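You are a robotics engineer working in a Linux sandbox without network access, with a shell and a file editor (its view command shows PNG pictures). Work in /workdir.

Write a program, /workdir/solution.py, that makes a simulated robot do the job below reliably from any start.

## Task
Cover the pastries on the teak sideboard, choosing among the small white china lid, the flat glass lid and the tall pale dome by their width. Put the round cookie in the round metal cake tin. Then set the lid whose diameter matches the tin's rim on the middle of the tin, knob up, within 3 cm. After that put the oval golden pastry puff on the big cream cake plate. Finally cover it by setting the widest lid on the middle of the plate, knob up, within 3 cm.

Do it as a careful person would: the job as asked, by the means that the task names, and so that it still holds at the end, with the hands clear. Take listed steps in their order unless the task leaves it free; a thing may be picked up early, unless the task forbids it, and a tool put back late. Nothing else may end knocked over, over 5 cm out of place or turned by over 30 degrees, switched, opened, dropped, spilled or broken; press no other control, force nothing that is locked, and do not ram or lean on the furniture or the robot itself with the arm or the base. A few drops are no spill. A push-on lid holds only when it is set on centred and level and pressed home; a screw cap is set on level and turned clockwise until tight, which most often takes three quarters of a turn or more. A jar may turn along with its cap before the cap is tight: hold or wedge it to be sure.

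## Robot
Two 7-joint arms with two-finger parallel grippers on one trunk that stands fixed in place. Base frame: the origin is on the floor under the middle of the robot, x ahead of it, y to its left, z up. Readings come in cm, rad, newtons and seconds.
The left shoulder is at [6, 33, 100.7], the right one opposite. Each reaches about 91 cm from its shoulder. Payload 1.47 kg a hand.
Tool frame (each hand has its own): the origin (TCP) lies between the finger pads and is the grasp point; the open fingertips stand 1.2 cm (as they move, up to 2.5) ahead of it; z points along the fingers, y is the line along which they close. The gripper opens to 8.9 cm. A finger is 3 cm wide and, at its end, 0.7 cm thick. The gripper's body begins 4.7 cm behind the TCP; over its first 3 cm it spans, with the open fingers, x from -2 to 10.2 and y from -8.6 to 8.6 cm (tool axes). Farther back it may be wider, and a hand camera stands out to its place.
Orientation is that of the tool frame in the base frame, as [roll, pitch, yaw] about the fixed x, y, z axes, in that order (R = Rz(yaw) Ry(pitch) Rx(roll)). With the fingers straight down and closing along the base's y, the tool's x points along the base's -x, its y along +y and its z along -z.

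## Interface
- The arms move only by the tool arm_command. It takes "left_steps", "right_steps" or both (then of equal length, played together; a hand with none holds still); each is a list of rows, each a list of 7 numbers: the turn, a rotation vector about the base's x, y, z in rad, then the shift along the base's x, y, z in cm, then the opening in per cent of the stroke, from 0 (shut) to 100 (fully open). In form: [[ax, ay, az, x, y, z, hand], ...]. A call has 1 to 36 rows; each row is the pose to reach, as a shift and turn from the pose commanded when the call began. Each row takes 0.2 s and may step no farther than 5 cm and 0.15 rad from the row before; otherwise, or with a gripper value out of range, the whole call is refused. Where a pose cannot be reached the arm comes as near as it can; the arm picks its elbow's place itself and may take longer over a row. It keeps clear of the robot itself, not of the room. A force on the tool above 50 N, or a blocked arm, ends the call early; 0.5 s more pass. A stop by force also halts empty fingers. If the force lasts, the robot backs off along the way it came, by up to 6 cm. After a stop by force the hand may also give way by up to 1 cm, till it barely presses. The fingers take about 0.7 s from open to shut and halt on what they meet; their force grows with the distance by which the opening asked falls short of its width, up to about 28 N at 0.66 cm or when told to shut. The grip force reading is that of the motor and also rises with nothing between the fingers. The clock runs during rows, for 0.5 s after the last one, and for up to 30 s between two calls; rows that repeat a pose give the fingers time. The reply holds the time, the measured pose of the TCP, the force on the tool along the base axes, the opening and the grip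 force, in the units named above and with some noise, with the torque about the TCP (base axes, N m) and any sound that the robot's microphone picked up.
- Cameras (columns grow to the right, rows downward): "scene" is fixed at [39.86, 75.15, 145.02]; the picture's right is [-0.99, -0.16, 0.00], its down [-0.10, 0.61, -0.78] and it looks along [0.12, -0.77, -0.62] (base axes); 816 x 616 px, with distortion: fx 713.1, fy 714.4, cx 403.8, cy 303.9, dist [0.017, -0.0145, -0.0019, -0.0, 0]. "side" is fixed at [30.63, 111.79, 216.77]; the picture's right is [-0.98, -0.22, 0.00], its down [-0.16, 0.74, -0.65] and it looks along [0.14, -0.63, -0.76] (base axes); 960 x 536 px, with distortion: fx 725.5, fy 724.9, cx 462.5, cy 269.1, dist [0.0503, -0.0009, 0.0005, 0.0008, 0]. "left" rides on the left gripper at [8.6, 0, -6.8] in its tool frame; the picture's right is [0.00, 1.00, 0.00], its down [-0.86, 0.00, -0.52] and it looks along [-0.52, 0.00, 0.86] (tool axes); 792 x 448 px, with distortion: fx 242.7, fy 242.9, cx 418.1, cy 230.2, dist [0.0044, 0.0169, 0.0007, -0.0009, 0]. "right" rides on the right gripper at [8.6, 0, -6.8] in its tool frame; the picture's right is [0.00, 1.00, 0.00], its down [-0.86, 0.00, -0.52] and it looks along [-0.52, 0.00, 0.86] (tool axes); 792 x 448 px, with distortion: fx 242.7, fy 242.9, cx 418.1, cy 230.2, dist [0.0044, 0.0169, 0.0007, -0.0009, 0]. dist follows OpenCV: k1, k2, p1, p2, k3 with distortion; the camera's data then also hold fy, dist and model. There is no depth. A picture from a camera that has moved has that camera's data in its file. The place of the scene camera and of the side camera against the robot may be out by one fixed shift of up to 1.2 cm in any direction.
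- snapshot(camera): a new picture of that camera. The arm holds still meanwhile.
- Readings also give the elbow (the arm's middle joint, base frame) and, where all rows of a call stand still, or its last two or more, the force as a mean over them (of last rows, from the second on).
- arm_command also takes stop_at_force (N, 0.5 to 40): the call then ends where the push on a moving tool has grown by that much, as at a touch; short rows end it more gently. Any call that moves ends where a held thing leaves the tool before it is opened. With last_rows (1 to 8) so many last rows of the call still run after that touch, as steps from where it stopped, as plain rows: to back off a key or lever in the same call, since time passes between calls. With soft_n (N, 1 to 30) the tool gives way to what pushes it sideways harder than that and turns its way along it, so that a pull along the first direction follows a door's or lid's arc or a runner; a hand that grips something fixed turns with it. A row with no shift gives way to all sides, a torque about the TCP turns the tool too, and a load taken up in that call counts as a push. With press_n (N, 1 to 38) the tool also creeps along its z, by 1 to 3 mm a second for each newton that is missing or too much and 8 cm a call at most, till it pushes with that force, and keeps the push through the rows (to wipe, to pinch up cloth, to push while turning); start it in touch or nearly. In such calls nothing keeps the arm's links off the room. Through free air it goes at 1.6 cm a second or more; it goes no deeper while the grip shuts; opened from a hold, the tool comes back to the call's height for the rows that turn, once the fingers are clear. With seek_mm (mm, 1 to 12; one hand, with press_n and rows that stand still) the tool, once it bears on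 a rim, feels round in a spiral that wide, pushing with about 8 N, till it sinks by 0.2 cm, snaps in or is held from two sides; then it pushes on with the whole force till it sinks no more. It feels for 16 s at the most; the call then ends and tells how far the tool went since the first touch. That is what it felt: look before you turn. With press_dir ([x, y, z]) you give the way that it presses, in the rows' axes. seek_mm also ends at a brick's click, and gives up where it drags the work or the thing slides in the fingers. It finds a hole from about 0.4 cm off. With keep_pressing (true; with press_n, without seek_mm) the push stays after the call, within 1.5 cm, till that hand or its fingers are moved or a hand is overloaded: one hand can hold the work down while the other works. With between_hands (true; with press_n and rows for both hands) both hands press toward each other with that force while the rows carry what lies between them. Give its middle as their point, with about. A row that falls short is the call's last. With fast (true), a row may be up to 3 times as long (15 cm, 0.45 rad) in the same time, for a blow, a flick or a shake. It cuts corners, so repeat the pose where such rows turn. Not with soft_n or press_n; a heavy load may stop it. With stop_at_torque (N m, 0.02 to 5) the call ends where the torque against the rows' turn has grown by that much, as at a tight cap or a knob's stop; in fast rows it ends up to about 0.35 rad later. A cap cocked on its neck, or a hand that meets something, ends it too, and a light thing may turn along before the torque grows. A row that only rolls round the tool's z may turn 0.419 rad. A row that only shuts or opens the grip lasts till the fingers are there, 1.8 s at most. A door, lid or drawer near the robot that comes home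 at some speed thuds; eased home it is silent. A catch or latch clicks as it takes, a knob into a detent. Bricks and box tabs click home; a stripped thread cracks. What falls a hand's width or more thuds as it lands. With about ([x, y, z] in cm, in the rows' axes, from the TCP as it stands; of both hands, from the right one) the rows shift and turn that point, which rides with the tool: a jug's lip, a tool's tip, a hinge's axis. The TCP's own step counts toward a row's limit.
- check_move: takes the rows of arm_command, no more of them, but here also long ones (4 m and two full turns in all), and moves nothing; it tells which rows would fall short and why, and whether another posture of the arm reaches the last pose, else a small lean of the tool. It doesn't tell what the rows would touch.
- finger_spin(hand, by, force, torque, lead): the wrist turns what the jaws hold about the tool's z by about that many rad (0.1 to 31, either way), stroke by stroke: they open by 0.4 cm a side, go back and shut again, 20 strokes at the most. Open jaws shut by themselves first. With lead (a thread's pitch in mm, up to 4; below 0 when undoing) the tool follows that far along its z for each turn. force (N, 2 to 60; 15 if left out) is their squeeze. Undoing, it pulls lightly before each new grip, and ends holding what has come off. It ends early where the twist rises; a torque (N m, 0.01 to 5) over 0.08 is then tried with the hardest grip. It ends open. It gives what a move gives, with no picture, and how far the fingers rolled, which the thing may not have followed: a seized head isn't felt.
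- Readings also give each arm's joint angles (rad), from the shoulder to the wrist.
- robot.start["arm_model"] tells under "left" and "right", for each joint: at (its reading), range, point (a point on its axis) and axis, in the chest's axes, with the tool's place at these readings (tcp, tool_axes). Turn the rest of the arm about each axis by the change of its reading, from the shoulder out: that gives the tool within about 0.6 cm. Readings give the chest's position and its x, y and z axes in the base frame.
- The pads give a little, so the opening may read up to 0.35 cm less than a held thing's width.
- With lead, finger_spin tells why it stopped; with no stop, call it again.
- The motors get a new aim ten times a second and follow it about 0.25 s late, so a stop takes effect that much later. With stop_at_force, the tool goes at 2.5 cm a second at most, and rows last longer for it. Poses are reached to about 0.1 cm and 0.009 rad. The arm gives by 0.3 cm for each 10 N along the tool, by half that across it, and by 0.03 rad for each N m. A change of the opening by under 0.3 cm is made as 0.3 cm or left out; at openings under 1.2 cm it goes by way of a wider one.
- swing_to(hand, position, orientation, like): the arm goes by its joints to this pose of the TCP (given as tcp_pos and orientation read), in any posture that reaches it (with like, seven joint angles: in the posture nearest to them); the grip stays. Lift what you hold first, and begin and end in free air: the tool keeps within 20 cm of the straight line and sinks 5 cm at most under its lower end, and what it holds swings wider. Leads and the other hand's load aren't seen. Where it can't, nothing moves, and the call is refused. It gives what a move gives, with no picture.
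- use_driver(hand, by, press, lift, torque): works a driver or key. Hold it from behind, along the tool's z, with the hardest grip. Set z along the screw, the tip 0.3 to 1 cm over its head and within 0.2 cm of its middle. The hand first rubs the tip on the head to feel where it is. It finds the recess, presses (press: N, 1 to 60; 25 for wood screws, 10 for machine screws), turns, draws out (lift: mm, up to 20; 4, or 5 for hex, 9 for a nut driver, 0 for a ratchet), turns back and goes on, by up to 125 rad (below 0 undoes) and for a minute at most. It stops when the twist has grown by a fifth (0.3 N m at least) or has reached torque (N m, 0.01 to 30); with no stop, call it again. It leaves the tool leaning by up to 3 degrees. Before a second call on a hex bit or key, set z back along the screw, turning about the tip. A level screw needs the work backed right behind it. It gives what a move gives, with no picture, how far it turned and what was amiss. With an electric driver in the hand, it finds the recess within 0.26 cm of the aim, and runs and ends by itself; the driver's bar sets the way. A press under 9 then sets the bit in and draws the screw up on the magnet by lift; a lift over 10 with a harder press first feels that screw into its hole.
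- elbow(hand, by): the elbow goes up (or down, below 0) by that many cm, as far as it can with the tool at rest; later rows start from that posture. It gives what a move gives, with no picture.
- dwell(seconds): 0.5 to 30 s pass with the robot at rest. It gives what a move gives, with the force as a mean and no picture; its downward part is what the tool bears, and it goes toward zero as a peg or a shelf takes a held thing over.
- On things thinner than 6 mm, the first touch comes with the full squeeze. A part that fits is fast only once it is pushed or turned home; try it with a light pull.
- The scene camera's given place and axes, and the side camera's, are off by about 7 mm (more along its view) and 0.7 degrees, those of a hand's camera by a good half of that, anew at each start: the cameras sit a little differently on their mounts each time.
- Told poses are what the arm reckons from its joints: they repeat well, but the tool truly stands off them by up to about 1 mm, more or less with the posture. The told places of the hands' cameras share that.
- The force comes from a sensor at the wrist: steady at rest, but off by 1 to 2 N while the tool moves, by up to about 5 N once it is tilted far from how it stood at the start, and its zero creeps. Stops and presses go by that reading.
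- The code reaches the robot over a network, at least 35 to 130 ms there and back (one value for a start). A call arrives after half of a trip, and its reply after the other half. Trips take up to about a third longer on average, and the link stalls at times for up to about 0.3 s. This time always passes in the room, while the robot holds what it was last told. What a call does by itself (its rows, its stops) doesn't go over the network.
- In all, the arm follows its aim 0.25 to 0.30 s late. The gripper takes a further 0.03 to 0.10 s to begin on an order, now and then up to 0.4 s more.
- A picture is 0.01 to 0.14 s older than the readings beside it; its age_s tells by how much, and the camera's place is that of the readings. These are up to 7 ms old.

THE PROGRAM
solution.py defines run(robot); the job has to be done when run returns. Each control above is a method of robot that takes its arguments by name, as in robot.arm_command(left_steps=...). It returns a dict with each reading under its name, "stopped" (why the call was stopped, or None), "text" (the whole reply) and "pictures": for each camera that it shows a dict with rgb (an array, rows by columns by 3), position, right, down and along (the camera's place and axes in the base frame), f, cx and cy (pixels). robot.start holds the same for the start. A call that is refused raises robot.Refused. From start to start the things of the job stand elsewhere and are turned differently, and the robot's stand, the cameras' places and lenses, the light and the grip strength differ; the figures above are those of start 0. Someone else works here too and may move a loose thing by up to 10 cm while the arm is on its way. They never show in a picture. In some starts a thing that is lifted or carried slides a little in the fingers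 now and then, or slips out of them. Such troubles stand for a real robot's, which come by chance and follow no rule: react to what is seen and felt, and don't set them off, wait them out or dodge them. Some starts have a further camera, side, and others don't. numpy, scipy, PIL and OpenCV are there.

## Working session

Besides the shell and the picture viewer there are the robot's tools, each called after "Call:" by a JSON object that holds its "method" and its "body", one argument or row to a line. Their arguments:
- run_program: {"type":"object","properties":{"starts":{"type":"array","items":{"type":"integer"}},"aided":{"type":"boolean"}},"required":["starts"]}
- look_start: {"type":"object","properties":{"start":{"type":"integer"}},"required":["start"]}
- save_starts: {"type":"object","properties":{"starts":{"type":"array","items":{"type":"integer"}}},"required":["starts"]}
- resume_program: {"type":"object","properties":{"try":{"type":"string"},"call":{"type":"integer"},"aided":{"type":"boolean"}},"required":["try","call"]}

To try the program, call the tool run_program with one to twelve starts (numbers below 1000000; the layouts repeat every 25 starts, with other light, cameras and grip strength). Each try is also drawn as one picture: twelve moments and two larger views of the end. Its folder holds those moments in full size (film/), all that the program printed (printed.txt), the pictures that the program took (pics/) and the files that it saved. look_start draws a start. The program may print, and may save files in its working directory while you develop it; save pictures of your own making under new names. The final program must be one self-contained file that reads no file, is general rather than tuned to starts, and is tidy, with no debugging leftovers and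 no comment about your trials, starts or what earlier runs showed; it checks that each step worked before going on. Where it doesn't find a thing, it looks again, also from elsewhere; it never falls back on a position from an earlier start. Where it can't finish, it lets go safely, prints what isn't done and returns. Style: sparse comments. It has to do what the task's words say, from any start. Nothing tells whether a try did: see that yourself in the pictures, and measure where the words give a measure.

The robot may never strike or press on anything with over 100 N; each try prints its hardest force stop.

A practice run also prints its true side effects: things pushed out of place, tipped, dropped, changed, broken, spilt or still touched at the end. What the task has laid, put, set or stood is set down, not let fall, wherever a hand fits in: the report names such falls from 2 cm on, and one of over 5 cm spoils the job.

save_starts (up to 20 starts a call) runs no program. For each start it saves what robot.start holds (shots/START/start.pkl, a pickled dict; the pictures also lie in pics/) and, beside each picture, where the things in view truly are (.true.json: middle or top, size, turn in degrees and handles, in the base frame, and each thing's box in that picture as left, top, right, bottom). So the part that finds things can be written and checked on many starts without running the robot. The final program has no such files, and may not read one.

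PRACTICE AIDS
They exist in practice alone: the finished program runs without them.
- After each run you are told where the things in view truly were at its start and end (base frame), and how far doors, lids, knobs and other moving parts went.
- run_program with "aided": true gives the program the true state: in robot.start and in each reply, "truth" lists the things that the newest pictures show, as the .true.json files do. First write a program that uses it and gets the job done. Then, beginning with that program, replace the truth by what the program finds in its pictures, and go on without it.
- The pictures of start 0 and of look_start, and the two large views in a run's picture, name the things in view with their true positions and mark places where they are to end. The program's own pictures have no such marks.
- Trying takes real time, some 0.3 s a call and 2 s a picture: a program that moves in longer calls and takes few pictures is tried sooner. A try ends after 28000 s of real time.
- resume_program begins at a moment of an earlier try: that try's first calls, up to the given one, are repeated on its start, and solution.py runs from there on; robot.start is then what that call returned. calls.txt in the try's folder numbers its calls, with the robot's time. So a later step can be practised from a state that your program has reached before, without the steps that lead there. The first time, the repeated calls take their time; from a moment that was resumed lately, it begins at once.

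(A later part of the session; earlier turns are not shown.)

```bash
cd /workdir && cat build.sh fq.sh dg.sh; cat src/dev.py src/aided_tail.py; cat fake.py; cat sub.py; cat slips.py; ls bak
```

```text
#!/bin/bash
cd /workdir/src; cat a_model.py b_view.py c_motion.py c_sight.py d_job.py > ../solution.py
for p in "$@"; do cat $p.py >> ../solution.py; done
cd ..; python -m py_compile solution.py && wc -l solution.py
#!/bin/bash
export OMP_NUM_THREADS=1 OPENBLAS_NUM_THREADS=1
cd /workdir; python fake.py -q "$@" $(seq 0 12) > /tmp/f1.txt 2>&1 & python fake.py -q "$@" $(seq 13 24) > /tmp/f2.txt 2>&1; wait; cat /tmp/f1.txt /tmp/f2.txt | paste - - | sed 's/  */ /g; s/\t//; s/glass lid/gl/g; s/cookie/ck/g; s/[(),'"'"']/ /g; s/  */ /g'
#!/bin/bash
# digest: choices, bumps, stops
for r in "$@"; do echo "== $r"; awk '/^PLAN [a-z]/{p[$0]=1; last[$2 substr($3,1,1) substr($4,1,1)]=$0} /^CHOSE/{printf "%s ", $2 ($2=="glass"?$4:$3); next} /^Try|^Stop|^DRAW|^SEEK/{printf "\n   %s\n", substr($0,1,60); next}
/^#/{ g=$0; sub(/.*gap /,"",g); split(g,a," "); f=a[2]+0; s=$0; sub(/ F\[.*/,"",s); gsub(/  */," ",s);
 if ($0 ~ /left the|blocked|fell|above/) printf "\n   %s gap %s %s LEFT", s, a[1], a[2];
 else if ($0 ~ /changed by/ && f<1 && $4!="n" && a[1]>4.5 && a[1]<6.2) printf "\n   %s BUMP\n", s;
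 else if (f>1.5 && pf<=1.5) printf "\n   %s gap %s %s\n", s, a[1], a[2]; pf=f }' runs/$r/trace.txt | grep -v '^ *$'; done


# ---- development only ----
import pickle, time, builtins
np.set_printoptions(precision=2, suppress=True, linewidth=200)
ARM_MODEL = {'left': {'at': [0.8676, -0.30264, -0.21555, 1.80868, -0.06336, 1.62909, -2.48378], 'range': [[-3.05433, 3.05433], [-2.02458, 2.05949], [-3.05433, 3.05433], [-0.05236, 3.15905], [-3.05433, 3.05433], [-1.65806, 3.10669], [-3.05433, 3.05433]], 'point': [[6.0, 33.0, 0.0], [6.0, 33.0, 0.0], [0.35, 39.66, 27.97], [4.38, 36.65, 29.5], [31.38, 16.41, 39.21], [31.38, 16.41, 39.21], [37.39, 11.76, 29.5]], 'axis': [[0.0, 0.0, -1.0], [0.7628, 0.6466, 0.0], [0.1927, -0.2273, -0.9546], [0.6132, 0.7874, -0.0637], [-0.7899, 0.6104, -0.058], [0.6115, 0.7913, -0.0005], [0.0005, 0.0003, 1.0]], 'slides': [False, False, False, False, False, False, False], 'tcp': [37.38, 11.76, 14.52], 'tool_axes': [[-1.0, 0.0001, 0.0005], [0.0001, 1.0, -0.0003], [-0.0005, -0.0003, -1.0]]}, 'right': {'at': [0.98489, -0.48014, -0.33982, 2.03331, -0.15446, 1.56486, -2.45987], 'range': [[-3.05433, 3.05433], [-2.02458, 2.05949], [-3.05433, 3.05433], [-0.05236, 3.15905], [-3.05433, 3.05433], [-1.65806, 3.10669], [-3.05433, 3.05433]], 'point': [[6.0, -33.0, 0.0], [6.0, -33.0, 0.0], [-1.48, -44.28, 25.99], [2.4, -41.59, 28.27], [29.78, -20.9, 35.73], [29.78, -20.9, 35.73], [35.68, -16.11, 26.03]], 'axis': [[0.0, 0.0, 1.0], [-0.8332, 0.553, 0.0], [-0.2554, -0.3849, 0.8869], [-0.6221, 0.7677, 0.154], [0.7764, 0.6303, -0.0059], [-0.6303, 0.7764, 0.0002], [-0.0001, 0.0002, -1.0]], 'slides': [False, False, False, False, False, False, False], 'tcp': [35.68, -16.11, 11.05], 'tool_axes': [[-1.0, -0.0002, 0.0001], [-0.0002, 1.0, 0.0002], [-0.0001, 0.0002, -1.0]]}}
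TRUE = {"cookie": "cashew cookie", "puff": "curry puff", "tin": "round cake tin", "plate": "cake plate", "glass lid": "glass pot lid", "dome": "cake dome", "china lid": "china mug lid"}
TRUTH, LOG = {}, []
def print(*a):
    builtins.print(*a, file=open("trace.txt", "a"))
    if str(a[0])[:4] in ("Tryi", "Stop", "DRAW", "SEEK", "DROP"): builtins.print(*a)
class Spy:
    def __init__(self, robot):
        self.robot, self.start, self.Refused, self.n = robot, dict(robot.start), robot.Refused, 0
        if "arm_model" not in self.start:
            self.start.update(arm_model=ARM_MODEL, pictures={})
            for c in ("scene", "left", "right"): self.start["pictures"][c] = self.snapshot(camera=c)["pictures"][c]
        if NO_SIDE: self.start["pictures"] = {c: p for c, p in self.start["pictures"].items() if c != "side"}
        self.note(robot.start)
    def note(self, reply):
        for t in reply.get("truth") or []: TRUTH[t["name"]] = t
        return reply
    def snapshot(self, **k):
        self.n += 1
        return self.note(self.robot.snapshot(**k))
    def arm_command(self, **k):
        self.n += 1
        return self.robot.arm_command(**k)
def wrap_(cls, name):
    def deco(f):
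        old = getattr(cls, name)
        setattr(cls, name, lambda self, *a, **k: f(old, self, *a, **k))
    return deco
@wrap_(Body, "send")
def _(old, self, hand, rows, **g):
    stopped = old(self, hand, rows, **g); r, p = self.reading, self.pose(hand)
    print(f"#{self.robot.n} {r['time']:.1f} {hand[0]} n{len(rows)} {p[:3]} {np.degrees(p[3:]).round()} F{r[hand + '_force']} gap {r[hand + '_finger_gap']} {r[hand + '_finger_force']}N {(stopped or '')[8:110]} {r.get('heard') or ''}")
    return stopped
@wrap_(Sight, "view")
def _(old, self, camera, picture=None):
    start = picture is not None
    picture = picture or self.robot.snapshot(camera=camera)["pictures"][camera]
    LOG.append(dict(cam=camera, n=self.robot.n, start=start, pic={k: v for k, v in picture.items() if k != "rgb"}, held=self.held and self.held.thing.name, truth=dict(TRUTH), errors=dict(self.errors), room=self.room and (*self.room.corner[:2], self.room.heading),
                    known={t.name: (t.at is not None and t.state(), t.lost) for t in self.things}, reading={k: v for k, v in self.reading.items() if k not in ("pictures", "truth", "arm_model")}))
    pickle.dump(LOG, open("views.pkl", "wb"))
    return old(self, camera, picture)
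@wrap_(Sight, "fit")
def _(old, self, thing, views, measure=False):
    t0 = time.process_time(); s, c, b = old(self, thing, views, measure); t = TRUTH.get(TRUE[thing.name])
    print(f"   FIT {thing.name} v{len(views)} #{self.robot.n} {c:.2f} (was {b:.2f}) {s[:3]} yaw {np.degrees(s[3]):.0f} lean {np.degrees(s[4:6]).round()} moved {thing.at is not None and np.linalg.norm(s[:3] - thing.at):.1f}",
          f"err {np.linalg.norm((s[:3] + tipping(s[4:6]) @ [0, 0, t['size'][2] / 2]) - t['centre']):.1f} tilt {t['tilt']}" if t else "", f"cpu {time.process_time() - t0:.1f}")
    return s, c, b
@wrap_(Sight, "seek")
def _(old, self, thing, measure=False):
    print("SEEK", thing.name); return old(self, thing, measure)
@wrap_(Job, "draw_out")
def _(old, self, thing, goal):
    print("DRAW", thing.name, thing.at, goal); return old(self, thing, goal)
@wrap_(Sight, "survey")
def _(old, self):
    old(self); print("ROOM", self.room.corner, np.degrees(self.room.heading).round(1), self.errors, self.trust, [t.width and round(t.width, 1) for t in self.things])
_run = run
def run(robot):
    _run(Spy(robot))
NO_SIDE = False


_plan = Job.plan_grip
def plan_grip(self, hand, thing, goal, path, size):
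    t0 = time.process_time(); g, v = _plan(self, hand, thing, goal, path, size)
    print(f"PLAN {thing.name} {hand} cost {v:.1f} hd {np.degrees(g.heading):.0f} tilt {np.degrees(g.tilt):.0f} roll {np.degrees(g.roll):.0f} swing {np.degrees(g.swing):.0f} shy {g.shy:.1f} short {g.short:.1f} aside {g.aside[:2]} span {g.span:.1f} skew {np.degrees(wrap(2 * (g.heading - thing.yaw)) / 2):.0f} V {np.array([p[0][:2] for p in path[1:3]]).ravel().round(1)} H {self.arch(thing, thing.at + path[-1][0], goal).round()} cpu {time.process_time() - t0:.2f}")
    if v > 40:
        keys = np.stack([self.pose(hand), g.hover(), g.pose(thing.at), *g.drawn_out(), *self.way_over(g, g.drawn_out()[-1], thing.at + path[-1][0], goal)])[None]
        arm = self.arms[hand]; skip = between(keys[:, :2], 9, .5).shape[1] - 1; P = between(keys, 9, .5)
        fr, miss = arm.follow(self.joints(hand), P); mid, rad = arm.spheres([f[:, skip:] for f in fr], np.reshape(thing.opening(g.heading), (1, 1))); out = []
        for i, gp in enumerate(self.room.gaps(mid, self.solids(thing))):
            c = (outside(*gp) - rad)[0]; k = np.unravel_index(c.argmin(), c.shape)
            if c.min() < 1.5: out.append(f"s{i}:{c.min():.1f}@{k[0]}/b{k[1]}")
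        print("PLAN    binds", *out, "miss", miss[0, skip:].max().round(2), "@", miss[0, skip:].argmax(), "of", P.shape[1] - skip)
    return g, v
Job.plan_grip = plan_grip

_choose = Job.choose_grip
def choose_grip(self, thing, goal):
    g, v = _choose(self, thing, goal); print(f"CHOSE {thing.name} {g.hand[0]}{v:.0f}" + "!" * bool(g.shaky())); return g, v
Job.choose_grip = choose_grip
"""Kinematic stand-in for the simulator: fake.py [-m SEED] [-q] starts..."""
import sys,time,copy,os,io,contextlib,re,numpy as np
from lib_dev import load
from data import module,true_room,TRUE,base
from scipy.spatial.transform import Rotation as Rot
K={}; exec(open('/workdir/parts/kin0.py').read(),K)
class Fake:
    class Refused(Exception): pass
    def __init__(s,n,M):
        s.M=M; st,th=load(n); s.start=dict(st); s.room=M['Room'](*true_room(th)); s.true={}
        S=dict(zip(TRUE,[None,None,(59,0),(63,25),(79,1),(72.7,-19),(52,42)]))
        for t in M['known_things']():
            if S[t.name]: t.at=s.room.to_base([S[t.name][0]-45.5,S[t.name][1]+30.7,83])
            else: t.at=np.r_[th[TRUE[t.name]]['centre'][:2],83]; t.yaw=np.radians(th[TRUE[t.name]]['yaw'])
            s.true[t.name]=t
        s.k={h:K['Kin'](st,h) for h in('left','right')}; s.q={h:np.array(st[h+'_joint angles']) for h in s.k}; s.g={h:8.88 for h in s.k}; s.held={h:None for h in s.k}; s.t=0
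        s.arms={h:M['Arm'](st,h) for h in s.k}; s.worst={}; s.job=None
    def low(s,k,v,*tag):
        if v<s.worst.get(k,(99,))[0]: s.worst[k]=(round(float(v),1),*tag)
    def read(s,stop=None):
        r={'time':s.t,'stopped':stop}
        for h in s.k:
            p,R,_,_=s.k[h].fk(s.q[h]); r[h+'_tcp_pos']=p[0].tolist(); r[h+'_orientation']=Rot.from_matrix(R[0]).as_euler('xyz').tolist(); r[h+'_joint angles']=s.q[h].tolist(); r[h+'_finger_gap']=round(s.g[h],2); r[h+'_finger_force']=8*bool(s.held[h])
        return r
    def arm_command(s,left_steps=None,right_steps=None,stop_at_force=None,press_n=None,press_dir=None):
        h='left' if left_steps else 'right'; rows=np.array(left_steps or right_steps); k=s.k[h]; p0,R0=[a[0] for a in k.fk(s.q[h])[:2]]; M=s.M; stop=None
        assert len(rows)<=36; prev=np.zeros(7); j=s.job
        for row in rows:
            assert np.linalg.norm(row[3:6]-prev[3:6])<=5 and (Rot.from_rotvec(row[:3])*Rot.from_rotvec(prev[:3]).inv()).magnitude()<=.15,(row,prev)
            if press_n: s.drag.at=s.drag.at+(row-prev)[3:6]*[1,1,0]
            s.t+=max(.2,np.linalg.norm(row[3:6]-prev[3:6])/2.5 if stop_at_force else 0); prev=row
            s.q[h]=k.ik(p0+row[3:6],Rot.from_rotvec(row[:3]).as_matrix()@R0,s.q[h],6)[0][0]; p,R=[a[0] for a in k.fk(s.q[h])[:2]]
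            g=row[6]/100*8.88; tip=p+R[:,2]*M['fingertip'](s.g[h]); hd=np.arctan2(R[1,0],R[0,0])
            if s.held[h] and g>s.g[h]+.01: s.held[h]=None
            if not s.held[h]:
                if g<s.g[h]-.2:
                    for t in s.true.values():
                        if t.pinch and np.linalg.norm(t.at+[0,0,t.pinch[2]]-p)<3 and g<t.span(hd): s.held[h]=(t,R.T@(t.at+[0,0,t.pinch[2]]-p),t.yaw-hd); g=t.span(hd); s.R0=R; s.at0=t.at
                s.g[h]=g
            else:
                t,o,y=s.held[h]; t.at=p+R@o-[0,0,t.pinch[2]]; t.yaw=hd+y; s.low('brink',s.room.from_base(t.at)[0],t.name)
                if t.knob and not stop_at_force:
                    a=np.arange(48)*np.pi/24; turn=R@s.R0.T; rim=p+R@o+(np.c_[t.radius*np.cos(a),t.radius*np.sin(a),0*a]-[0,0,t.pinch[2]])@turn.T
                    for u in s.true.values():
                        for x,y,z,_,_,hh,rr,_ in (u.solids() if u is not t else []):
                            d=np.hypot(rim[:,0]-x,rim[:,1]-y)-rr
                            if np.linalg.norm(t.at-s.at0)>2.5:
                                s.low('over',np.where(d<0,rim[:,2]-z-hh,9).min(),t.name,u.name); s.low('side',np.where(rim[:,2]<z+hh,d,9).min(),t.name,u.name)
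                    if t.height<3:
                        pts=np.r_[rim+turn@[0,0,.6],p+R@o+(np.c_[5.3*np.cos(a),5.3*np.sin(a),0*a+1.2]-[0,0,t.pinch[2]])@turn.T]; s.low('roof',np.where(s.room.from_base(pts)[:,0]>37.0,87.5-pts[:,2],9).min())
                if stop_at_force and t.at[2]<{'cookie':83.3,'glass lid':89}.get(t.name,84.1): stop='touch'
            if stop_at_force and tip[2]-1.5*abs(R[2,0])<83: stop='touch'
            if stop_at_force and s.g[h]<.1:
                for t in s.true.values():
                    if np.linalg.norm((t.at-tip)[:2])<t.radius+1 and tip[2]-1.5*abs(R[2,0])<t.at[2]+t.height: stop='touch'; s.drag=t
            mid,rad=s.arms[h].spheres(s.arms[h].forward(s.q[h][None]),s.g[h]); cl=[(M['outside'](*gp)-rad).min() for gp in s.room.gaps(mid,s.room.furniture)]
            s.low('furn',min(cl),int(np.argmin(cl)),'b%d'%np.argmin((M['outside'](*list(s.room.gaps(mid,s.room.furniture))[int(np.argmin(cl))])-rad)),getattr(s,'target','-'),'t%.0f'%s.t,'held'*bool(s.held[h]))
            for t in s.true.values():
                if t is not s.true.get(getattr(s,'target',None)): s.low('thing',min((M['outside'](*gp)-rad).min() for gp in s.room.gaps(mid,np.array(t.solids()))),t.name)
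            o=M['other'](h); m2,r2=s.arms[o].spheres(s.arms[o].forward(s.q[o][None]),s.g[o]); D=np.linalg.norm(mid[0][:,None]-m2[0],axis=2)-rad[:,None]-r2; s.low('arm',D.min(),h,'b%d/%d'%np.unravel_index(D.argmin(),D.shape),'t%.0f'%s.t,getattr(s,'target','-'))
            if stop: break
        s.t+=.6; return s.read(stop)
    def shove(s,name,rng):
        t=s.true[name]
        for _ in range(200):
            a=rng.uniform(0,7); d=rng.uniform(5,10)*np.array([np.cos(a),np.sin(a),0]); ok=True
            for f in np.linspace(.2,1,5):
                q=t.at+f*d; u,v,_=s.room.from_base(q)
                ok&=1.5+t.radius*.7<u<(46 if t.height<3 else 38.5)-t.radius and v>t.radius and all(np.linalg.norm((q-o.at)[:2])>t.radius+o.radius+.3 for o in s.true.values() if o is not t)
            if ok: t.at=t.at+d; t.yaw+=rng.uniform(-.3,.3); return f"shove {name} to {s.room.from_base(t.at)[:2].round(1)}"
if __name__=='__main__':
    A=sys.argv[1:]; seed=int(A.pop(A.index('-m')+1)) if '-m' in A else None
    for n in [int(a) for a in A if a[0]!='-']:
        M=module('a_model','b_view','c_motion','c_sight','d_job'); M['time']=time; exec(open('/workdir/src/aided_tail.py').read(),M); r=Fake(n,M); J=M['Job']; rng=np.random.default_rng([n,seed or 0]); shoved=set()
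        J.view=lambda *a:None; J.fit=lambda self,t,*a:(r.true[t.name].state(),1,1 if t.at is not None and np.linalg.norm(t.at-r.true[t.name].at)<.5 else 0)
        J.find_room=lambda self,v:setattr(self,'room',r.room); J.align_with_things=lambda *a:None
        ap=J.approach
        def approach(self,g):
            if seed is not None and g.thing.name not in shoved: shoved.add(g.thing.name); print('PLAN',r.shove(g.thing.name,rng))
            return ap(self,g)
        J.approach=approach; br=J.try_once
        def once(self,t,*a): r.target=t.name; return br(self,t,*a)
        J.try_once=once; do=J.draw_out
        def draw(self,t,g): print('PLAN DRAW'); return do(self,t,g)
        cl=J.clearing
        def clearing(self,t): g=cl(self,t); print(f'PLAN CLEAR {t.name} {np.linalg.norm(g-t.at):.0f}'); return g
        J.clearing=clearing
        J.draw_out=draw
        j=J(r); r.job=j; t0=time.process_time(); o=io.StringIO()
        try:
            with contextlib.redirect_stdout(o): j.do()
        except M["Stuck"] as e: o.write(f'STUCK {e}\n')
        L=[re.sub(r' cpu .*|aside \[.*?\] |PLAN ','',l) for l in o.getvalue().splitlines()]
        print(f'== {n} t={r.t:.0f} cpu={time.process_time()-t0:.0f}',*(f"{k}{v}" for k,v in r.worst.items()))
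        if '-q' in A:
            print('     ',*(l.replace('CHOSE ','')+' |' for l in L if l[:4] in('CHOS','DRAW','STUC','Tryi','CLEA')))
        else: print('\n'.join(L))
def sub(p,*pairs):
    s=open(p).read()
    for a,b in pairs:
        assert s.count(a)==1,(s.count(a),a); s=s.replace(a,b)
    open(p,'w').write(s)
import glob,re
n=0
for f in sorted(glob.glob('runs/*/trace.txt')):
    if f[5:8]<'014': continue
    cur=None; out=[]; lines=open(f).read().split('\n'); n+=1
    for i,l in enumerate(lines):
        if l.startswith('CHOSE') or l.startswith('PLAN ') and not 'binds' in l: cur=l.split()[1]
        if ('left the tool' in l) or l.startswith('DROP'):
            nxt=[m[0] for x in lines[i:i+14] if 'FIT '+str(cur) in x for m in [re.search(r'tilt \S+',x)] if m]
            z=re.search(r'\[(.*?)\]',l); z=z[1].split()[2] if z else '?'
            out.append(f"{'D' if l.startswith('DROP') else ''}{cur} z{z} "+(nxt[0] if nxt else ''))
    if out: print(f[5:-10],*out,sep=' | ')
print(n)
solution_023.py
solution_034.py
solution_036.py
solution_049.py
solution_053.py
src_018
src_023
src_027
src_034
src_036
src_049
src_053
```

```bash
cd /workdir && export OMP_NUM_THREADS=1 OPENBLAS_NUM_THREADS=1; nproc; (python fake.py 2 4 7 > /tmp/a.txt 2>&1 & python fake.py 10 9 > /tmp/b.txt 2>&1; wait); grep -E "^==|puff|CLEAR|DRAW" /tmp/a.txt /tmp/b.txt | cut -d: -f2- | cut -c1-170
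```

```text
1
== 2 t=131 cpu=8 furn(0.8, 0, 'b20', 'glass lid', 't47', 'held') thing(0.8, 'tin') arm(13.5, 'right', 'b15/5', 't0', '-') brink(6.9, 'puff') roof(0.5,) over(1.9, 'glass l
puff left cost 39.3 hd 115 tilt -23 roll -3 swing 11 shy 0.0 short 0.0 span 6.7 skew -81 V [1.3 4.1 1.4 5.7] H [-0.  6. 10. 10. 10. 10.  7.  2.  2.  2.]
puff right cost 61.7 hd -60 tilt 41 roll -7 swing 90 shy 0.0 short 0.5 span 6.7 skew -76 V [1.3 4.1 1.4 5.7] H [-0.  6. 10. 10. 10. 10.  7.  2.  2.  2.]
CHOSE puff l39!
CLEAR puff 7
puff left cost 36.8 hd 105 tilt -21 roll -4 swing 9 shy 0.0 short 0.1 span 6.8 skew 89 V [] H [0. 0. 0. 0. 1. 1. 1. 1. 1. 1.]
puff right cost 60.1 hd -84 tilt 46 roll 0 swing 65 shy 0.0 short 0.4 span 6.7 skew 80 V [] H [0. 0. 0. 0. 1. 1. 1. 1. 1. 1.]
CHOSE puff l37!
puff left cost 10.6 hd 26 tilt 10 roll -6 swing -14 shy 0.0 short 0.3 span 3.8 skew 2 V [1.4 0.8 1.5 0.8] H [ 5.  5.  9.  9. 10. 10.  6.  2.  2.  2.]
CHOSE puff l11
== 4 t=110 cpu=3 furn(-0.4, 2, 'b8', '-', 't0', '') thing(1.2, 'tin') arm(13.2, 'left', 'b27/15', 't60', 'puff') brink(9.2, 'puff') roof(0.5,) over(1.9, 'glass lid', 'pla
puff left cost 14.0 hd -38 tilt 31 roll 1 swing 85 shy 0.0 short 0.5 span 3.8 skew -0 V [-0.5  1.3 -1.8  4.3] H [-0.  6. 10. 10. 10. 10.  7.  2.  2.  2.]
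CHOSE puff l14
== 7 t=131 cpu=5 furn(1.1, 3, 'b5', '-', 't0', '') thing(1.2, 'tin') arm(10.2, 'left', 'b27/15', 't83', 'puff') brink(4.7, 'cookie') roof(0.5,) over(1.9, 'glass lid', 'pl
puff left cost 37.9 hd 115 tilt -20 roll -2 swing 24 shy 0.0 short 0.0 span 6.5 skew -71 V [1.7 3.1 2.  4.4] H [-0.  6. 10. 10. 10. 10.  7.  2.  2.  2.]
puff right cost 91.5 hd -68 tilt 43 roll -1 swing 73 shy 0.0 short 1.4 span 6.6 skew -74 V [1.7 3.1 2.  4.4] H [-0.  6. 10. 10. 10. 10.  7.  2.  2.  2.]
CHOSE puff l38!
CLEAR puff 6
puff left cost 34.6 hd 90 tilt -18 roll -4 swing 23 shy 0.0 short 0.2 span 6.8 skew 84 V [] H [0. 0. 0. 0. 1. 1. 1. 1. 1. 1.]
puff right cost 57.3 hd 101 tilt -37 roll 4 swing 13 shy 0.0 short 1.1 span 6.8 skew -85 V [] H [0. 0. 0. 0. 1. 1. 1. 1. 1. 1.]
CHOSE puff l35!
puff left cost 9.5 hd 31 tilt 7 roll -6 swing 42 shy 0.0 short 0.0 span 3.8 skew 1 V [1.4 1.  1.4 1.1] H [ 5.  5.  9.  9. 10. 10.  6.  2.  2.  2.]
CHOSE puff l9
== 10 t=145 cpu=15 furn(0.0, 0, 'b20', 'glass lid', 't44', '') thing(0.3, 'dome') arm(24.1, 'left', 'b5/15', 't0', '-') brink(5.5, 'cookie') roof(0.1,) over(1.8, 'glass l
CLEAR cookie 1
CLEAR glass lid 4
puff right cost 175.9 hd -11 tilt -37 roll -14 swing 90 shy 0.0 short 0.0 span 6.5 skew 61 V [4.4 0.8 6.3 2. ] H [-0.  6. 10. 10. 10. 10.  7.  2.  2.  2.]
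puff left cost 119.7 hd -109 tilt 56 roll -1 swing 25 shy 0.0 short 0.4 span 5.2 skew -37 V [4.4 0.8 6.3 2. ] H [-0.  6. 10. 10. 10. 10.  7.  2.  2.  2.]
puff right cost 97.1 hd -185 tilt 38 roll 9 swing 80 shy 0.0 short 1.2 span 6.6 skew 67 V [4.4 0.8 6.3 2. ] H [-0.  6. 10. 10. 10. 10.  7.  2.  2.  2.]
puff left cost 117.0 hd -96 tilt 55 roll -9 swing 17 shy 0.0 short 0.1 span 4.8 skew -24 V [4.4 0.8 6.3 2. ] H [-0.  6. 10. 10. 10. 10.  7.  2.  2.  2.]
CHOSE puff r97!
CLEAR puff 8
puff right cost 102.6 hd -190 tilt 38 roll 14 swing 21 shy 0.0 short 0.0 span 6.6 skew 62 V [] H [0. 0. 0. 0. 1. 1. 1. 1. 1. 1.]
puff left cost 109.7 hd -112 tilt 57 roll -2 swing 19 shy 0.0 short 0.1 span 5.3 skew -40 V [] H [0. 0. 0. 0. 1. 1. 1. 1. 1. 1.]
puff right cost 101.3 hd -167 tilt 38 roll -3 swing -22 shy 0.0 short 0.3 span 6.8 skew 85 V [] H [0. 0. 0. 0. 1. 1. 1. 1. 1. 1.]
puff left cost 104.3 hd -127 tilt 57 roll 8 swing 23 shy 0.0 short 0.1 span 5.7 skew -55 V [] H [0. 0. 0. 0. 1. 1. 1. 1. 1. 1.]
CHOSE puff r101!
puff right cost 51.6 hd -192 tilt 27 roll 3 swing 94 shy 0.0 short 0.4 span 6.8 skew 84 V [ 2.  -0.7  2.  -0.7] H [ 5.  5.  9.  9. 10. 10.  6.  2.  2.  2.]
puff left cost 60.6 hd -97 tilt 57 roll 3 swing 42 shy 0.0 short 0.1 span 3.8 skew -1 V [ 2.  -0.7  2.  -0.7] H [ 5.  5.  9.  9. 10. 10.  6.  2.  2.  2.]
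puff right cost 49.7 hd -192 tilt 26 roll 3 swing 95 shy 0.0 short 0.0 span 6.8 skew 84 V [ 2.  -0.7  2.  -0.7] H [ 5.  5.  9.  9. 10. 10.  6.  2.  2.  2.]
CHOSE puff r50!
CLEAR puff 1
== 9 t=109 cpu=3 furn(0.0, 3, 'b5', '-', 't0', '') thing(0.6, 'dome') arm(7.2, 'left', 'b27/15', 't14', 'cookie') brink(3.5, 'cookie') roof(0.5,) over(1.9, 'glass lid', '
puff left cost 25.0 hd -69 tilt 24 roll 5 swing -2 shy 0.0 short 0.2 span 3.8 skew 2 V [-3.2  0.7 -3.3  0.7] H [ 6.  6. 10. 10. 10. 10.  7.  2.  2.  2.]
puff right cost 35.5 hd -71 tilt 29 roll 3 swing 48 shy 0.0 short 0.1 span 3.8 skew 0 V [-3.2  0.7 -3.3  0.7] H [ 6.  6. 10. 10. 10. 10.  7.  2.  2.  2.]
CHOSE puff l25
```

```bash
cd /workdir && grep -E "puff|left the" runs/056_start4002/trace.txt | grep -v "^   FIT" | cut -c1-200; echo; cat runs/053_start4002/printed.txt; ls runs/053_start4002; sed -n 60,120p runs/053_start4002/calls.txt | cut -c1-200
```

```text
PLAN puff left cost 45.4 hd 117 tilt -23 roll -3 swing 22 shy 0.0 short 0.1 aside [0.19 2.92] span 6.7 skew -77 V [1.1 5.  1.1 8.1] H [ 6.  6. 10. 10. 10. 10.  7.  2.  2.  2.] cpu 0.28
PLAN puff right cost 73.4 hd -68 tilt 43 roll -2 swing 84 shy 0.0 short 0.7 aside [-0.7   0.72] span 6.8 skew -82 V [1.1 5.  1.1 8.1] H [ 6.  6. 10. 10. 10. 10.  7.  2.  2.  2.] cpu 0.33
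PLAN puff left cost 44.8 hd 118 tilt -23 roll -3 swing -0 shy 0.0 short 0.1 aside [0.51 3.13] span 6.6 skew -76 V [1.1 5.  1.1 8.1] H [ 6.  6. 10. 10. 10. 10.  7.  2.  2.  2.] cpu 1.03
CHOSE puff l45!
PLAN puff left cost 39.2 hd 102 tilt -23 roll -5 swing 10 shy 0.0 short 0.0 aside [0.6  2.56] span 6.8 skew 88 V [] H [0. 0. 0. 0. 1. 1. 1. 1. 1. 1.] cpu 0.27
PLAN puff right cost 69.5 hd -102 tilt 43 roll 6 swing 31 shy 0.0 short 0.2 aside [-0.23  0.42] span 6.5 skew 64 V [] H [0. 0. 0. 0. 1. 1. 1. 1. 1. 1.] cpu 0.30
CHOSE puff l39!
PLAN puff left cost 12.4 hd 26 tilt 8 roll -5 swing 46 shy 0.0 short 0.4 aside [-1.27  0.48] span 3.8 skew -0 V [1.4 0.9 1.4 0.9] H [ 6.  6. 10. 10. 10. 10.  7.  2.  2.  2.] cpu 0.32
CHOSE puff l12

Trying again: the puff slipped out
Trying again: the puff slipped out
Trying again: the puff slipped out
calls.txt
film
film.png
pics
printed.txt
solution.py
60 87.1 s snapshot
61 87.2 s snapshot
62 91.9 s arm_command
63 92.0 s snapshot
64 94.0 s arm_command
65 94.1 s snapshot
66 94.2 s snapshot
67 94.3 s snapshot
68 96.0 s arm_command
69 97.3 s arm_command
70 98.3 s arm_command
71 99.5 s arm_command
72 100.6 s arm_command
73 101.4 s arm_command
74 102.4 s arm_command
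75 103.7 s arm_command
76 103.8 s snapshot
77 103.9 s snapshot
78 104.0 s snapshot
79 110.4 s arm_command
80 110.4 s snapshot
81 110.5 s snapshot
82 110.7 s snapshot
83 115.1 s arm_command
84 115.2 s snapshot
85 117.2 s arm_command
86 117.3 s snapshot
87 117.4 s snapshot
88 117.5 s snapshot
89 119.1 s arm_command
90 120.4 s arm_command
91 121.6 s arm_command
92 122.2 s arm_command
93 123.3 s arm_command
94 124.2 s arm_command
95 126.2 s arm_command
96 126.3 s snapshot
97 126.4 s snapshot
98 126.5 s snapshot
99 138.0 s arm_command
100 142.6 s arm_command
101 146.9 s arm_command
102 147.0 s snapshot
103 147.2 s snapshot
104 147.3 s snapshot
105 151.0 s arm_command
106 151.1 s snapshot
107 153.2 s arm_command
108 153.2 s snapshot
109 153.3 s snapshot
110 153.4 s snapshot
111 155.2 s arm_command
112 156.7 s arm_command
113 157.5 s arm_command
114 158.4 s arm_command
115 159.5 s arm_command
116 160.5 s arm_command
117 161.9 s arm_command
118 161.9 s snapshot
119 162.0 s snapshot
120 162.1 s snapshot
```

```bash
cd /workdir && ls runs/053_start4002/pics | tr '\n' ' '; cat mont.py; grep -E "^#" runs/056_start4002/trace.txt | sed -n 28,60p | cut -c1-170
```

```text
000_left.json 000_left.png 000_right.json 000_right.png 000_scene.json 000_scene.png 000_side.json 000_side.png 006_left.json 006_left.png 009_left.json 009_left.png 010_scene.json 010_scene.png 011_side.json 011_side.png 013_left.json 013_left.png 018_left.json 018_left.png 019_scene.json 019_scene.png 020_side.json 020_side.png 027_left.json 027_left.png 028_scene.json 028_scene.png 029_side.json 029_side.png 036_left.json 036_left.png 037_scene.json 037_scene.png 038_side.json 038_side.png 041_left.json 041_left.png 042_scene.json 042_scene.png 043_side.json 043_side.png 045_left.json 045_left.png 048_left.json 048_left.png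 049_scene.json 049_scene.png 050_side.json 050_side.png 056_left.json 056_left.png 057_scene.json 057_scene.png 058_side.json 058_side.png 065_left.json 065_left.png 066_scene.json 066_scene.png 067_side.json 067_side.png 070_left.json 070_left.png 071_scene.json 071_scene.png 072_side.json 072_side.png 074_left.json 074_left.png 077_left.json 077_left.png 078_scene.json 078_scene.png 079_side.json 079_side.png 089_left.json 089_left.png 090_scene.json 090_scene.png 091_side.json 091_side.png 094_left.json 094_left.png 095_scene.json 095_scene.png 096_side.json 096_side.png 098_left.json 098_left.png 101_left.json 101_left.png 102_scene.json 102_scene.png 103_side.json 103_side.png 112_left.json 112_left.png 113_scene.json 113_scene.png 114_side.json 114_side.png 120_right.json 120_right.png 121_scene.json 121_scene.png 122_side.json 122_side.png 124_right.json 124_right.png 126_right.json 126_right.png 127_scene.json 127_scene.png 128_side.json 128_side.png 137_right.json 137_right.png 138_scene.json 138_scene.png 139_side.json 139_side.png 141_right.json 141_right.png 142_scene.json 142_scene.png 143_side.json 143_side.png 145_right.json 145_right.png 147_right.json 147_right.png 148_scene.json 148_scene.png 149_side.json 149_side.png 151_right.json 151_right.png 152_scene.json 152_scene.png 153_side.json 153_side.png 155_right.json 155_right.png 157_right.json 157_right.png 158_scene.json 158_scene.png 159_side.json 159_side.png 161_right.json 161_right.png 162_scene.json 162_scene.png 163_side.json 163_side.png 165_right.json 165_right.png 167_right.json 167_right.png 168_scene.json 168_scene.png 169_side.json 169_side.png 187_right.json 187_right.png 188_scene.json 188_scene.png 189_side.json 189_side.png 192_left.json 192_left.png 193_scene.json 193_scene.png 194_side.json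 194_side.png 196_left.json 196_left.png 198_left.json 198_left.png 199_scene.json 199_scene.png 200_side.json 200_side.png 207_left.json 207_left.png 208_scene.json 208_scene.png 209_side.json 209_side.png 215_left.json 215_left.png 216_scene.json 216_scene.png 217_side.json 217_side.png 219_left.json 219_left.png 220_scene.json 220_scene.png 221_side.json 221_side.png 223_left.json 223_left.png 225_left.json 225_left.png 226_scene.json 226_scene.png 227_side.json 227_side.png 232_left.json 232_left.png 233_scene.json 233_scene.png 234_side.json 234_side.png 240_left.json 240_left.png 241_scene.json 241_scene.png 242_side.json 242_side.png 244_left.json 244_left.png 245_scene.json 245_scene.png 246_side.json 246_side.png import sys,cv2,numpy as np
out=sys.argv[1]; cols=int(sys.argv[2]); sc=float(sys.argv[3]); fs=sys.argv[4:]
ims=[cv2.imread(f) for f in fs]; 
ims=[cv2.resize(i,None,fx=sc,fy=sc,interpolation=cv2.INTER_AREA) for i in ims]
H=max(i.shape[0] for i in ims); W=max(i.shape[1] for i in ims)
rows=(len(ims)+cols-1)//cols; o=np.zeros((rows*H,cols*W,3),np.uint8)
for k,(i,f) in enumerate(zip(ims,fs)):
    cv2.putText(i,'/'.join(f.split('/')[-3::2]),(3,12),0,.4,(0,255,0),1); o[k//cols*H:k//cols*H+i.shape[0],k%cols*W:k%cols*W+i.shape[1]]=i
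cv2.imwrite(out,o)
#52 78.1 l n8 [63.29 -0.28 94.36] [ 0. 44. 17.] F[-0.5, 0.1, -1.8] gap 3.49 27.8N in row 6 (left hand): the force on the tool changed by as much as was asked; the command
#53 79.3 l n1 [63.3  -0.28 94.37] [ 0. 44. 17.] F[-0.3, 0.3, -0.1] gap 5.52 0.0N  
#54 80.5 l n3 [ 59.93  -1.34 102.93] [ 0. 44. 17.] F[-0.5, 0.0, -0.1] gap 5.52 0.1N  
#58 88.3 l n17 [ 57.14 -19.99  95.44] [ -5. -23. 102.] F[0.2, -0.2, 0.6] gap 8.44 0.0N  
#62 93.1 l n3 [ 57.36 -23.7   88.61] [ -5. -23. 102.] F[-0.2, 0.2, 0.2] gap 8.44 0.0N  
#64 95.2 l n7 [ 57.58 -24.6   85.79] [ -5. -23. 102.] F[-0.4, 0.0, 0.0] gap 8.44 0.0N  
#68 97.3 l n1 [ 57.58 -24.6   85.82] [ -5. -23. 102.] F[-0.2, 0.1, 0.1] gap 6.85 0.0N  
#69 98.1 l n1 [ 57.58 -24.58  85.87] [ -5. -23. 102.] F[-0.5, 0.4, 0.8] gap 6.57 3.5N  
#70 99.1 l n1 [ 57.57 -24.58  85.76] [ -5. -23. 102.] F[-0.1, 0.1, 0.1] gap 7.52 0.0N  
#71 100.1 l n1 [ 57.56 -24.58  85.84] [ -5. -23. 102.] F[-0.1, 0.5, 0.8] gap 6.52 4.0N  
#72 101.1 l n1 [ 57.56 -24.58  85.83] [ -5. -23. 102.] F[-0.4, 0.0, 0.1] gap 7.36 0.0N  
#73 102.8 l n1 [ 57.58 -24.56  85.84] [ -5. -23. 102.] F[0.1, 0.2, 1.1] gap 6.44 3.6N  
#74 103.8 l n1 [ 57.58 -24.56  85.81] [ -5. -23. 102.] F[0.0, 0.2, 0.0] gap 7.28 0.1N  
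#75 105.6 l n1 [ 57.62 -24.58  85.91] [ -5. -22. 102.] F[-0.6, 0.0, 2.2] gap 6.36 6.6N  
#76 106.6 l n2 [ 57.52 -24.53  86.78] [ -4. -23. 102.] F[-0.2, 0.0, -0.6] gap 6.31 7.5N  
#77 107.4 l n1 [ 57.63 -24.62  86.83] [ -5. -23. 102.] F[-0.1, 0.0, -0.4] gap 6.31 6.8N  
#78 110.0 l n10 [ 57.09 -17.04  87.07] [ -5. -22. 114.] F[-0.1, 0.1, -0.3] gap 6.31 6.9N  
#79 111.0 l n2 [ 57.08 -17.04  87.65] [ -5. -23. 114.] F[-0.2, -0.1, -0.2] gap 6.31 6.9N  
#80 113.2 l n8 [ 57.1  -17.05  86.22] [ -5. -22. 114.] F[-0.2, 0.1, -0.1] gap 6.31 7.2N  
#81 115.6 l n20 [ 57.12 -17.1   85.91] [ -5. -22. 114.] F[-0.2, -0.1, 0.6] gap 6.31 6.8N in row 9 (left hand): the force on the tool changed by as much as was asked; the 
#82 116.8 l n1 [ 57.12 -17.1   85.91] [ -5. -22. 114.] F[-0.2, 0.0, 0.3] gap 7.36 0.0N  
#83 118.0 l n3 [ 55.95 -15.5   95.44] [ -5. -22. 114.] F[-0.1, 0.1, -0.4] gap 7.36 0.1N  
#87 123.4 l n14 [ 54.82 -16.79  96.02] [-5.  8. 26.] F[-0.1, 0.6, -0.1] gap 5.45 0.0N  
#91 127.9 l n3 [ 56.7  -17.32  88.95] [-5.  8. 26.] F[-0.1, 0.3, 0.2] gap 5.45 0.0N  
#93 130.0 l n7 [ 56.97 -17.39  86.14] [-6.  9. 25.] F[-0.4, 0.4, 0.0] gap 5.45 0.1N  
#97 131.9 l n1 [ 56.99 -17.37  86.12] [-6.  9. 25.] F[0.0, 0.1, 0.0] gap 3.84 0.1N  
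#98 132.7 l n1 [ 56.99 -17.37  86.14] [-6.  9. 25.] F[-0.3, 0.1, 0.3] gap 3.64 3.8N  
#99 133.7 l n1 [ 57.   -17.37  86.03] [-6.  9. 25.] F[-0.1, 0.3, -0.2] gap 4.48 0.1N  
#100 135.5 l n1 [ 57.   -17.35  86.08] [-6.  9. 25.] F[-0.2, 0.2, -0.1] gap 3.56 6.4N  
#101 136.5 l n2 [ 57.05 -17.24  87.11] [-5.  8. 26.] F[-0.2, 0.6, -0.2] gap 3.56 6.4N  
#102 138.1 l n5 [ 58.29 -16.5   88.58] [-5.  8. 26.] F[0.0, 0.2, -0.4] gap 3.56 6.7N  
#103 143.1 l n22 [67.89 24.74 89.4 ] [-5.  9. 26.] F[0.0, 0.2, -0.6] gap 3.56 6.2N  
#107 144.3 l n1 [67.83 24.72 88.95] [-5.  9. 26.] F[0.0, 0.3, -0.2] gap 3.56 6.4N  
```

```bash
cd /workdir && P=runs/053_start4002/pics; python mont.py m.png 3 0.62 $P/070_left.png $P/077_left.png $P/089_left.png $P/101_left.png $P/112_left.png $P/126_right.png $P/137_right.png $P/147_right.png $P/157_right.png $P/167_right.png $P/187_right.png $P/198_left.png
```

```text
(no output)
```

View /workdir/m.png

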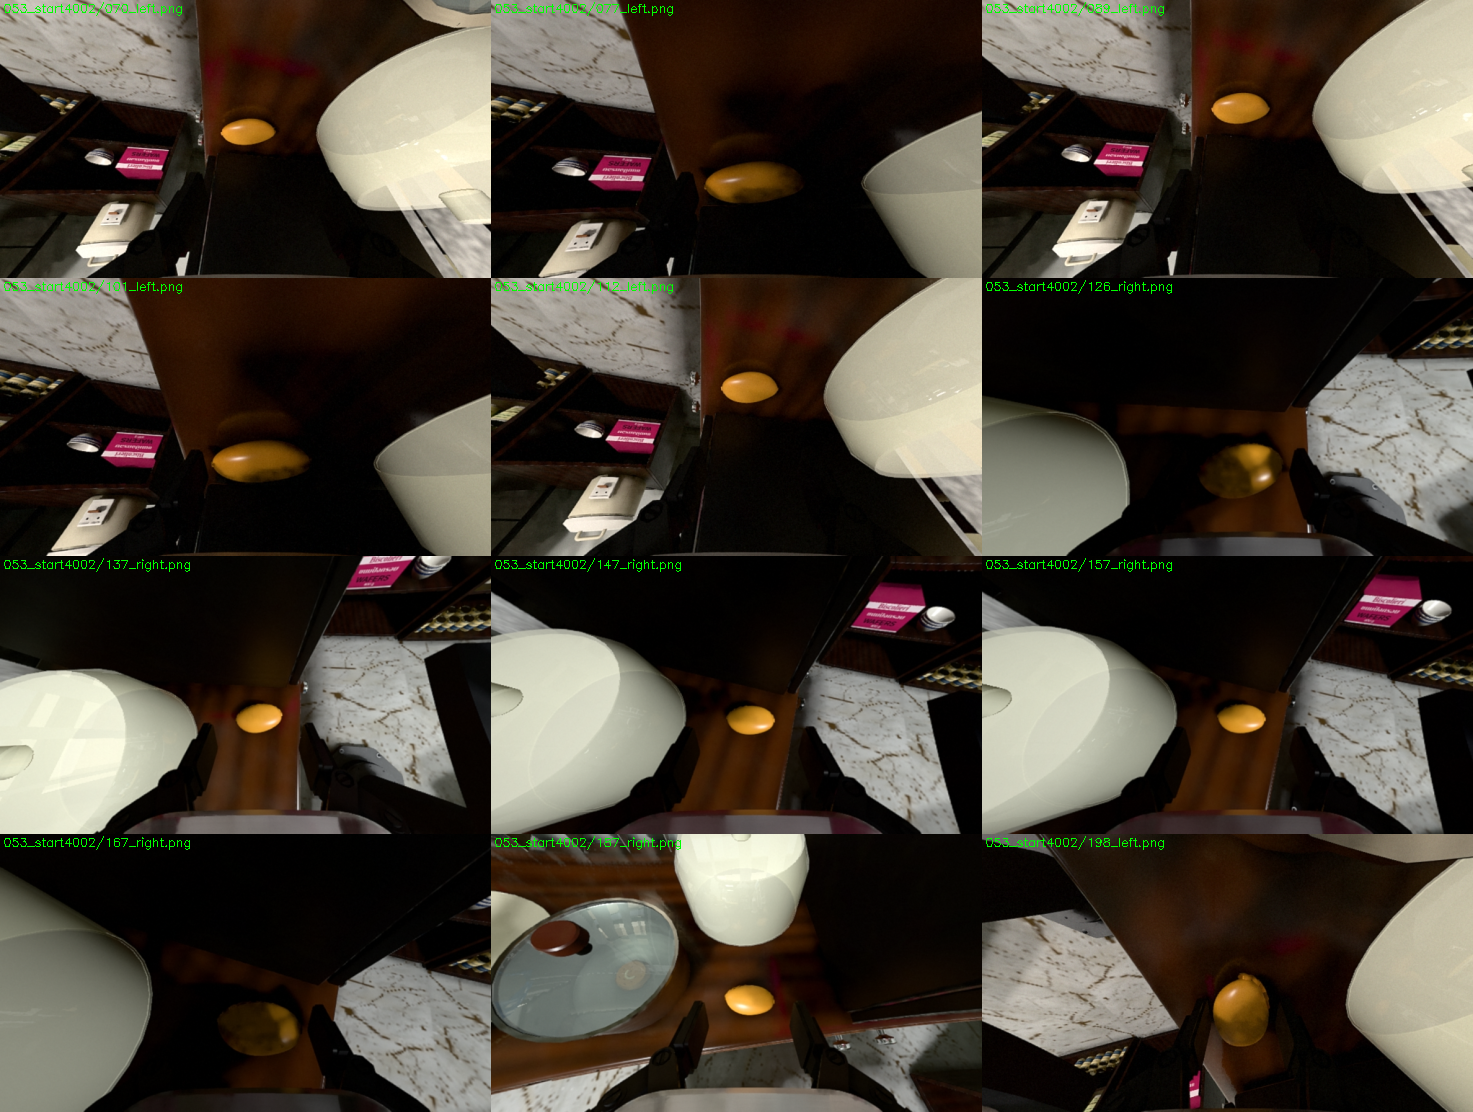

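```bash
cd /workdir && cat data.py | head -40; diff bak/src_036/a_model.py src/a_model.py; diff bak/src_036/d_job.py src/d_job.py | head -150
```

```text
import glob,pickle,os,numpy as np,cv2
from lib_dev import load
from scipy.spatial.transform import Rotation
TRUE={"cookie":"cashew cookie","puff":"curry puff","tin":"round cake tin","plate":"cake plate","glass lid":"glass pot lid","dome":"cake dome","china lid":"china mug lid"}
def module(*parts):
    M={'__name__':'sol'}; exec(compile(''.join(open(f'/workdir/src/{p}.py').read() for p in parts),'sol','exec'),M); return M
def true_room(th):
    p=th['cake plate']; a=np.radians(p['yaw']+90); return (*(np.array(p['centre'])+Rotation.from_euler('z',a).apply([45.5-63,-30.7-25,0]))[:2],a)
def base(t): return np.array([*t['centre'][:2],t['centre'][2]-t['size'][2]/2])
def shots():
    for d in sorted(glob.glob('/workdir/shots/*'),key=lambda d:int(os.path.basename(d)) if os.path.basename(d).isdigit() else -1):
        if os.path.exists(d+'/start.pkl'): n=int(os.path.basename(d)); yield n,*load(n)
def logs(pattern):
    for d in sorted(glob.glob('/workdir/runs/'+pattern)):
        if not os.path.exists(d+'/log.pkl'): continue
        L=pickle.load(open(d+'/log.pkl','rb')); F=sorted(glob.glob(d+'/pics/*.png')); n0=sum(os.path.basename(f).startswith('000') for f in F)
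        F=[f"{d}/pics/000_{l['cam']}.png" for l in L[:n0]]+F[n0:]
        for l,f in zip(L,F): assert l['cam'] in f; l['file']=f
        yield d,L,n0
def picture(l): return dict(l['pic'],rgb=cv2.imread(l['file'])[:,:,::-1].copy())
29c29
<     [1, 41, -55, 0, 83, 120],          # oven
---
>     [1, 41, -55, 0.5, 83, 120],        # oven
71a72
>     margin: float = 0.0     # least clearance on the way to it; it grows with each bump
206a208,216
> 
> 
> def peaks(trials, costs, count, apart):
>     """The best trials that lie well apart from each other."""
>     found = []
>     while len(found) < count and np.isfinite(costs).any():
>         found.append(trials[costs.argmin()])
>         costs = np.where(np.linalg.norm((trials - found[-1])[:, :len(apart)] / apart, axis=1) < 1, np.inf, costs)
>     return found
17c17,18
<         self.span = self.thing.span(self.heading)
---
>         self.facing = self.heading + np.arctan(np.tan(self.roll) * np.sin(self.tilt))     # of the pads, seen from above
>         self.span = self.thing.span(self.facing)
123c124
<             slant = (length ** 2 - width ** 2) * np.sin(2 * (grip.heading - thing.yaw)) * 2 / grip.span ** 2
---
>             slant = (length ** 2 - width ** 2) * np.sin(2 * (grip.facing - thing.yaw)) * 2 / grip.span ** 2
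128c129
<             return self.strain(hand, np.stack(keys, 1), thing.opening(grip.heading), solids, lead_in=True) + unease
---
>             return self.strain(hand, np.stack(keys, 1), thing.opening(grip.facing), solids, True, thing.margin) + unease
193c194
<         self.asked[hand] = float(thing.opening(grip.heading))
---
>         self.asked[hand] = float(thing.opening(grip.facing))
214a216
>             thing.margin = min(thing.margin + 0.3, 0.6)
247,253c249,260
<         stopped = self.move(grip.hand, keys, stride=stride)
<         if self.holds(grip) and self.squeeze(grip.hand) < 3:
<             self.set_gap(grip.hand, self.asked[grip.hand] - JAW_STEP)
<         if not self.holds(grip):
<             raise Stuck(f"the {grip.thing.name} slipped out")
<         if stopped:
<             raise Stuck(stopped)
---
>         """Take the held thing through the key poses, noting the way, and go on if it only shifts in the fingers."""
>         hand, way = grip.hand, between(np.vstack([self.pose(grip.hand), keys]), stride, 0.13)
>         while len(way):
>             stopped = self.move(hand, way, stride=1.2 * stride)
>             passed = self.nearest(hand, way) + 1 if stopped else len(way)
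>             self.trail, way = [*self.trail, *way[:passed]], way[passed:]
>             if self.holds(grip) and self.squeeze(hand) < 3:
>                 self.set_gap(hand, self.asked[hand] - JAW_STEP)
>             if not self.holds(grip):
>                 raise Stuck(f"the {grip.thing.name} slipped out")
>             if stopped and "left the tool" not in stopped:
>                 raise Stuck(stopped)
255d261
<         self.trail += keys
374a381,382
>             if not thing.lost:
>                 self.check(thing, views[:1])     # the hand's camera is the nearest, and has the last word
```

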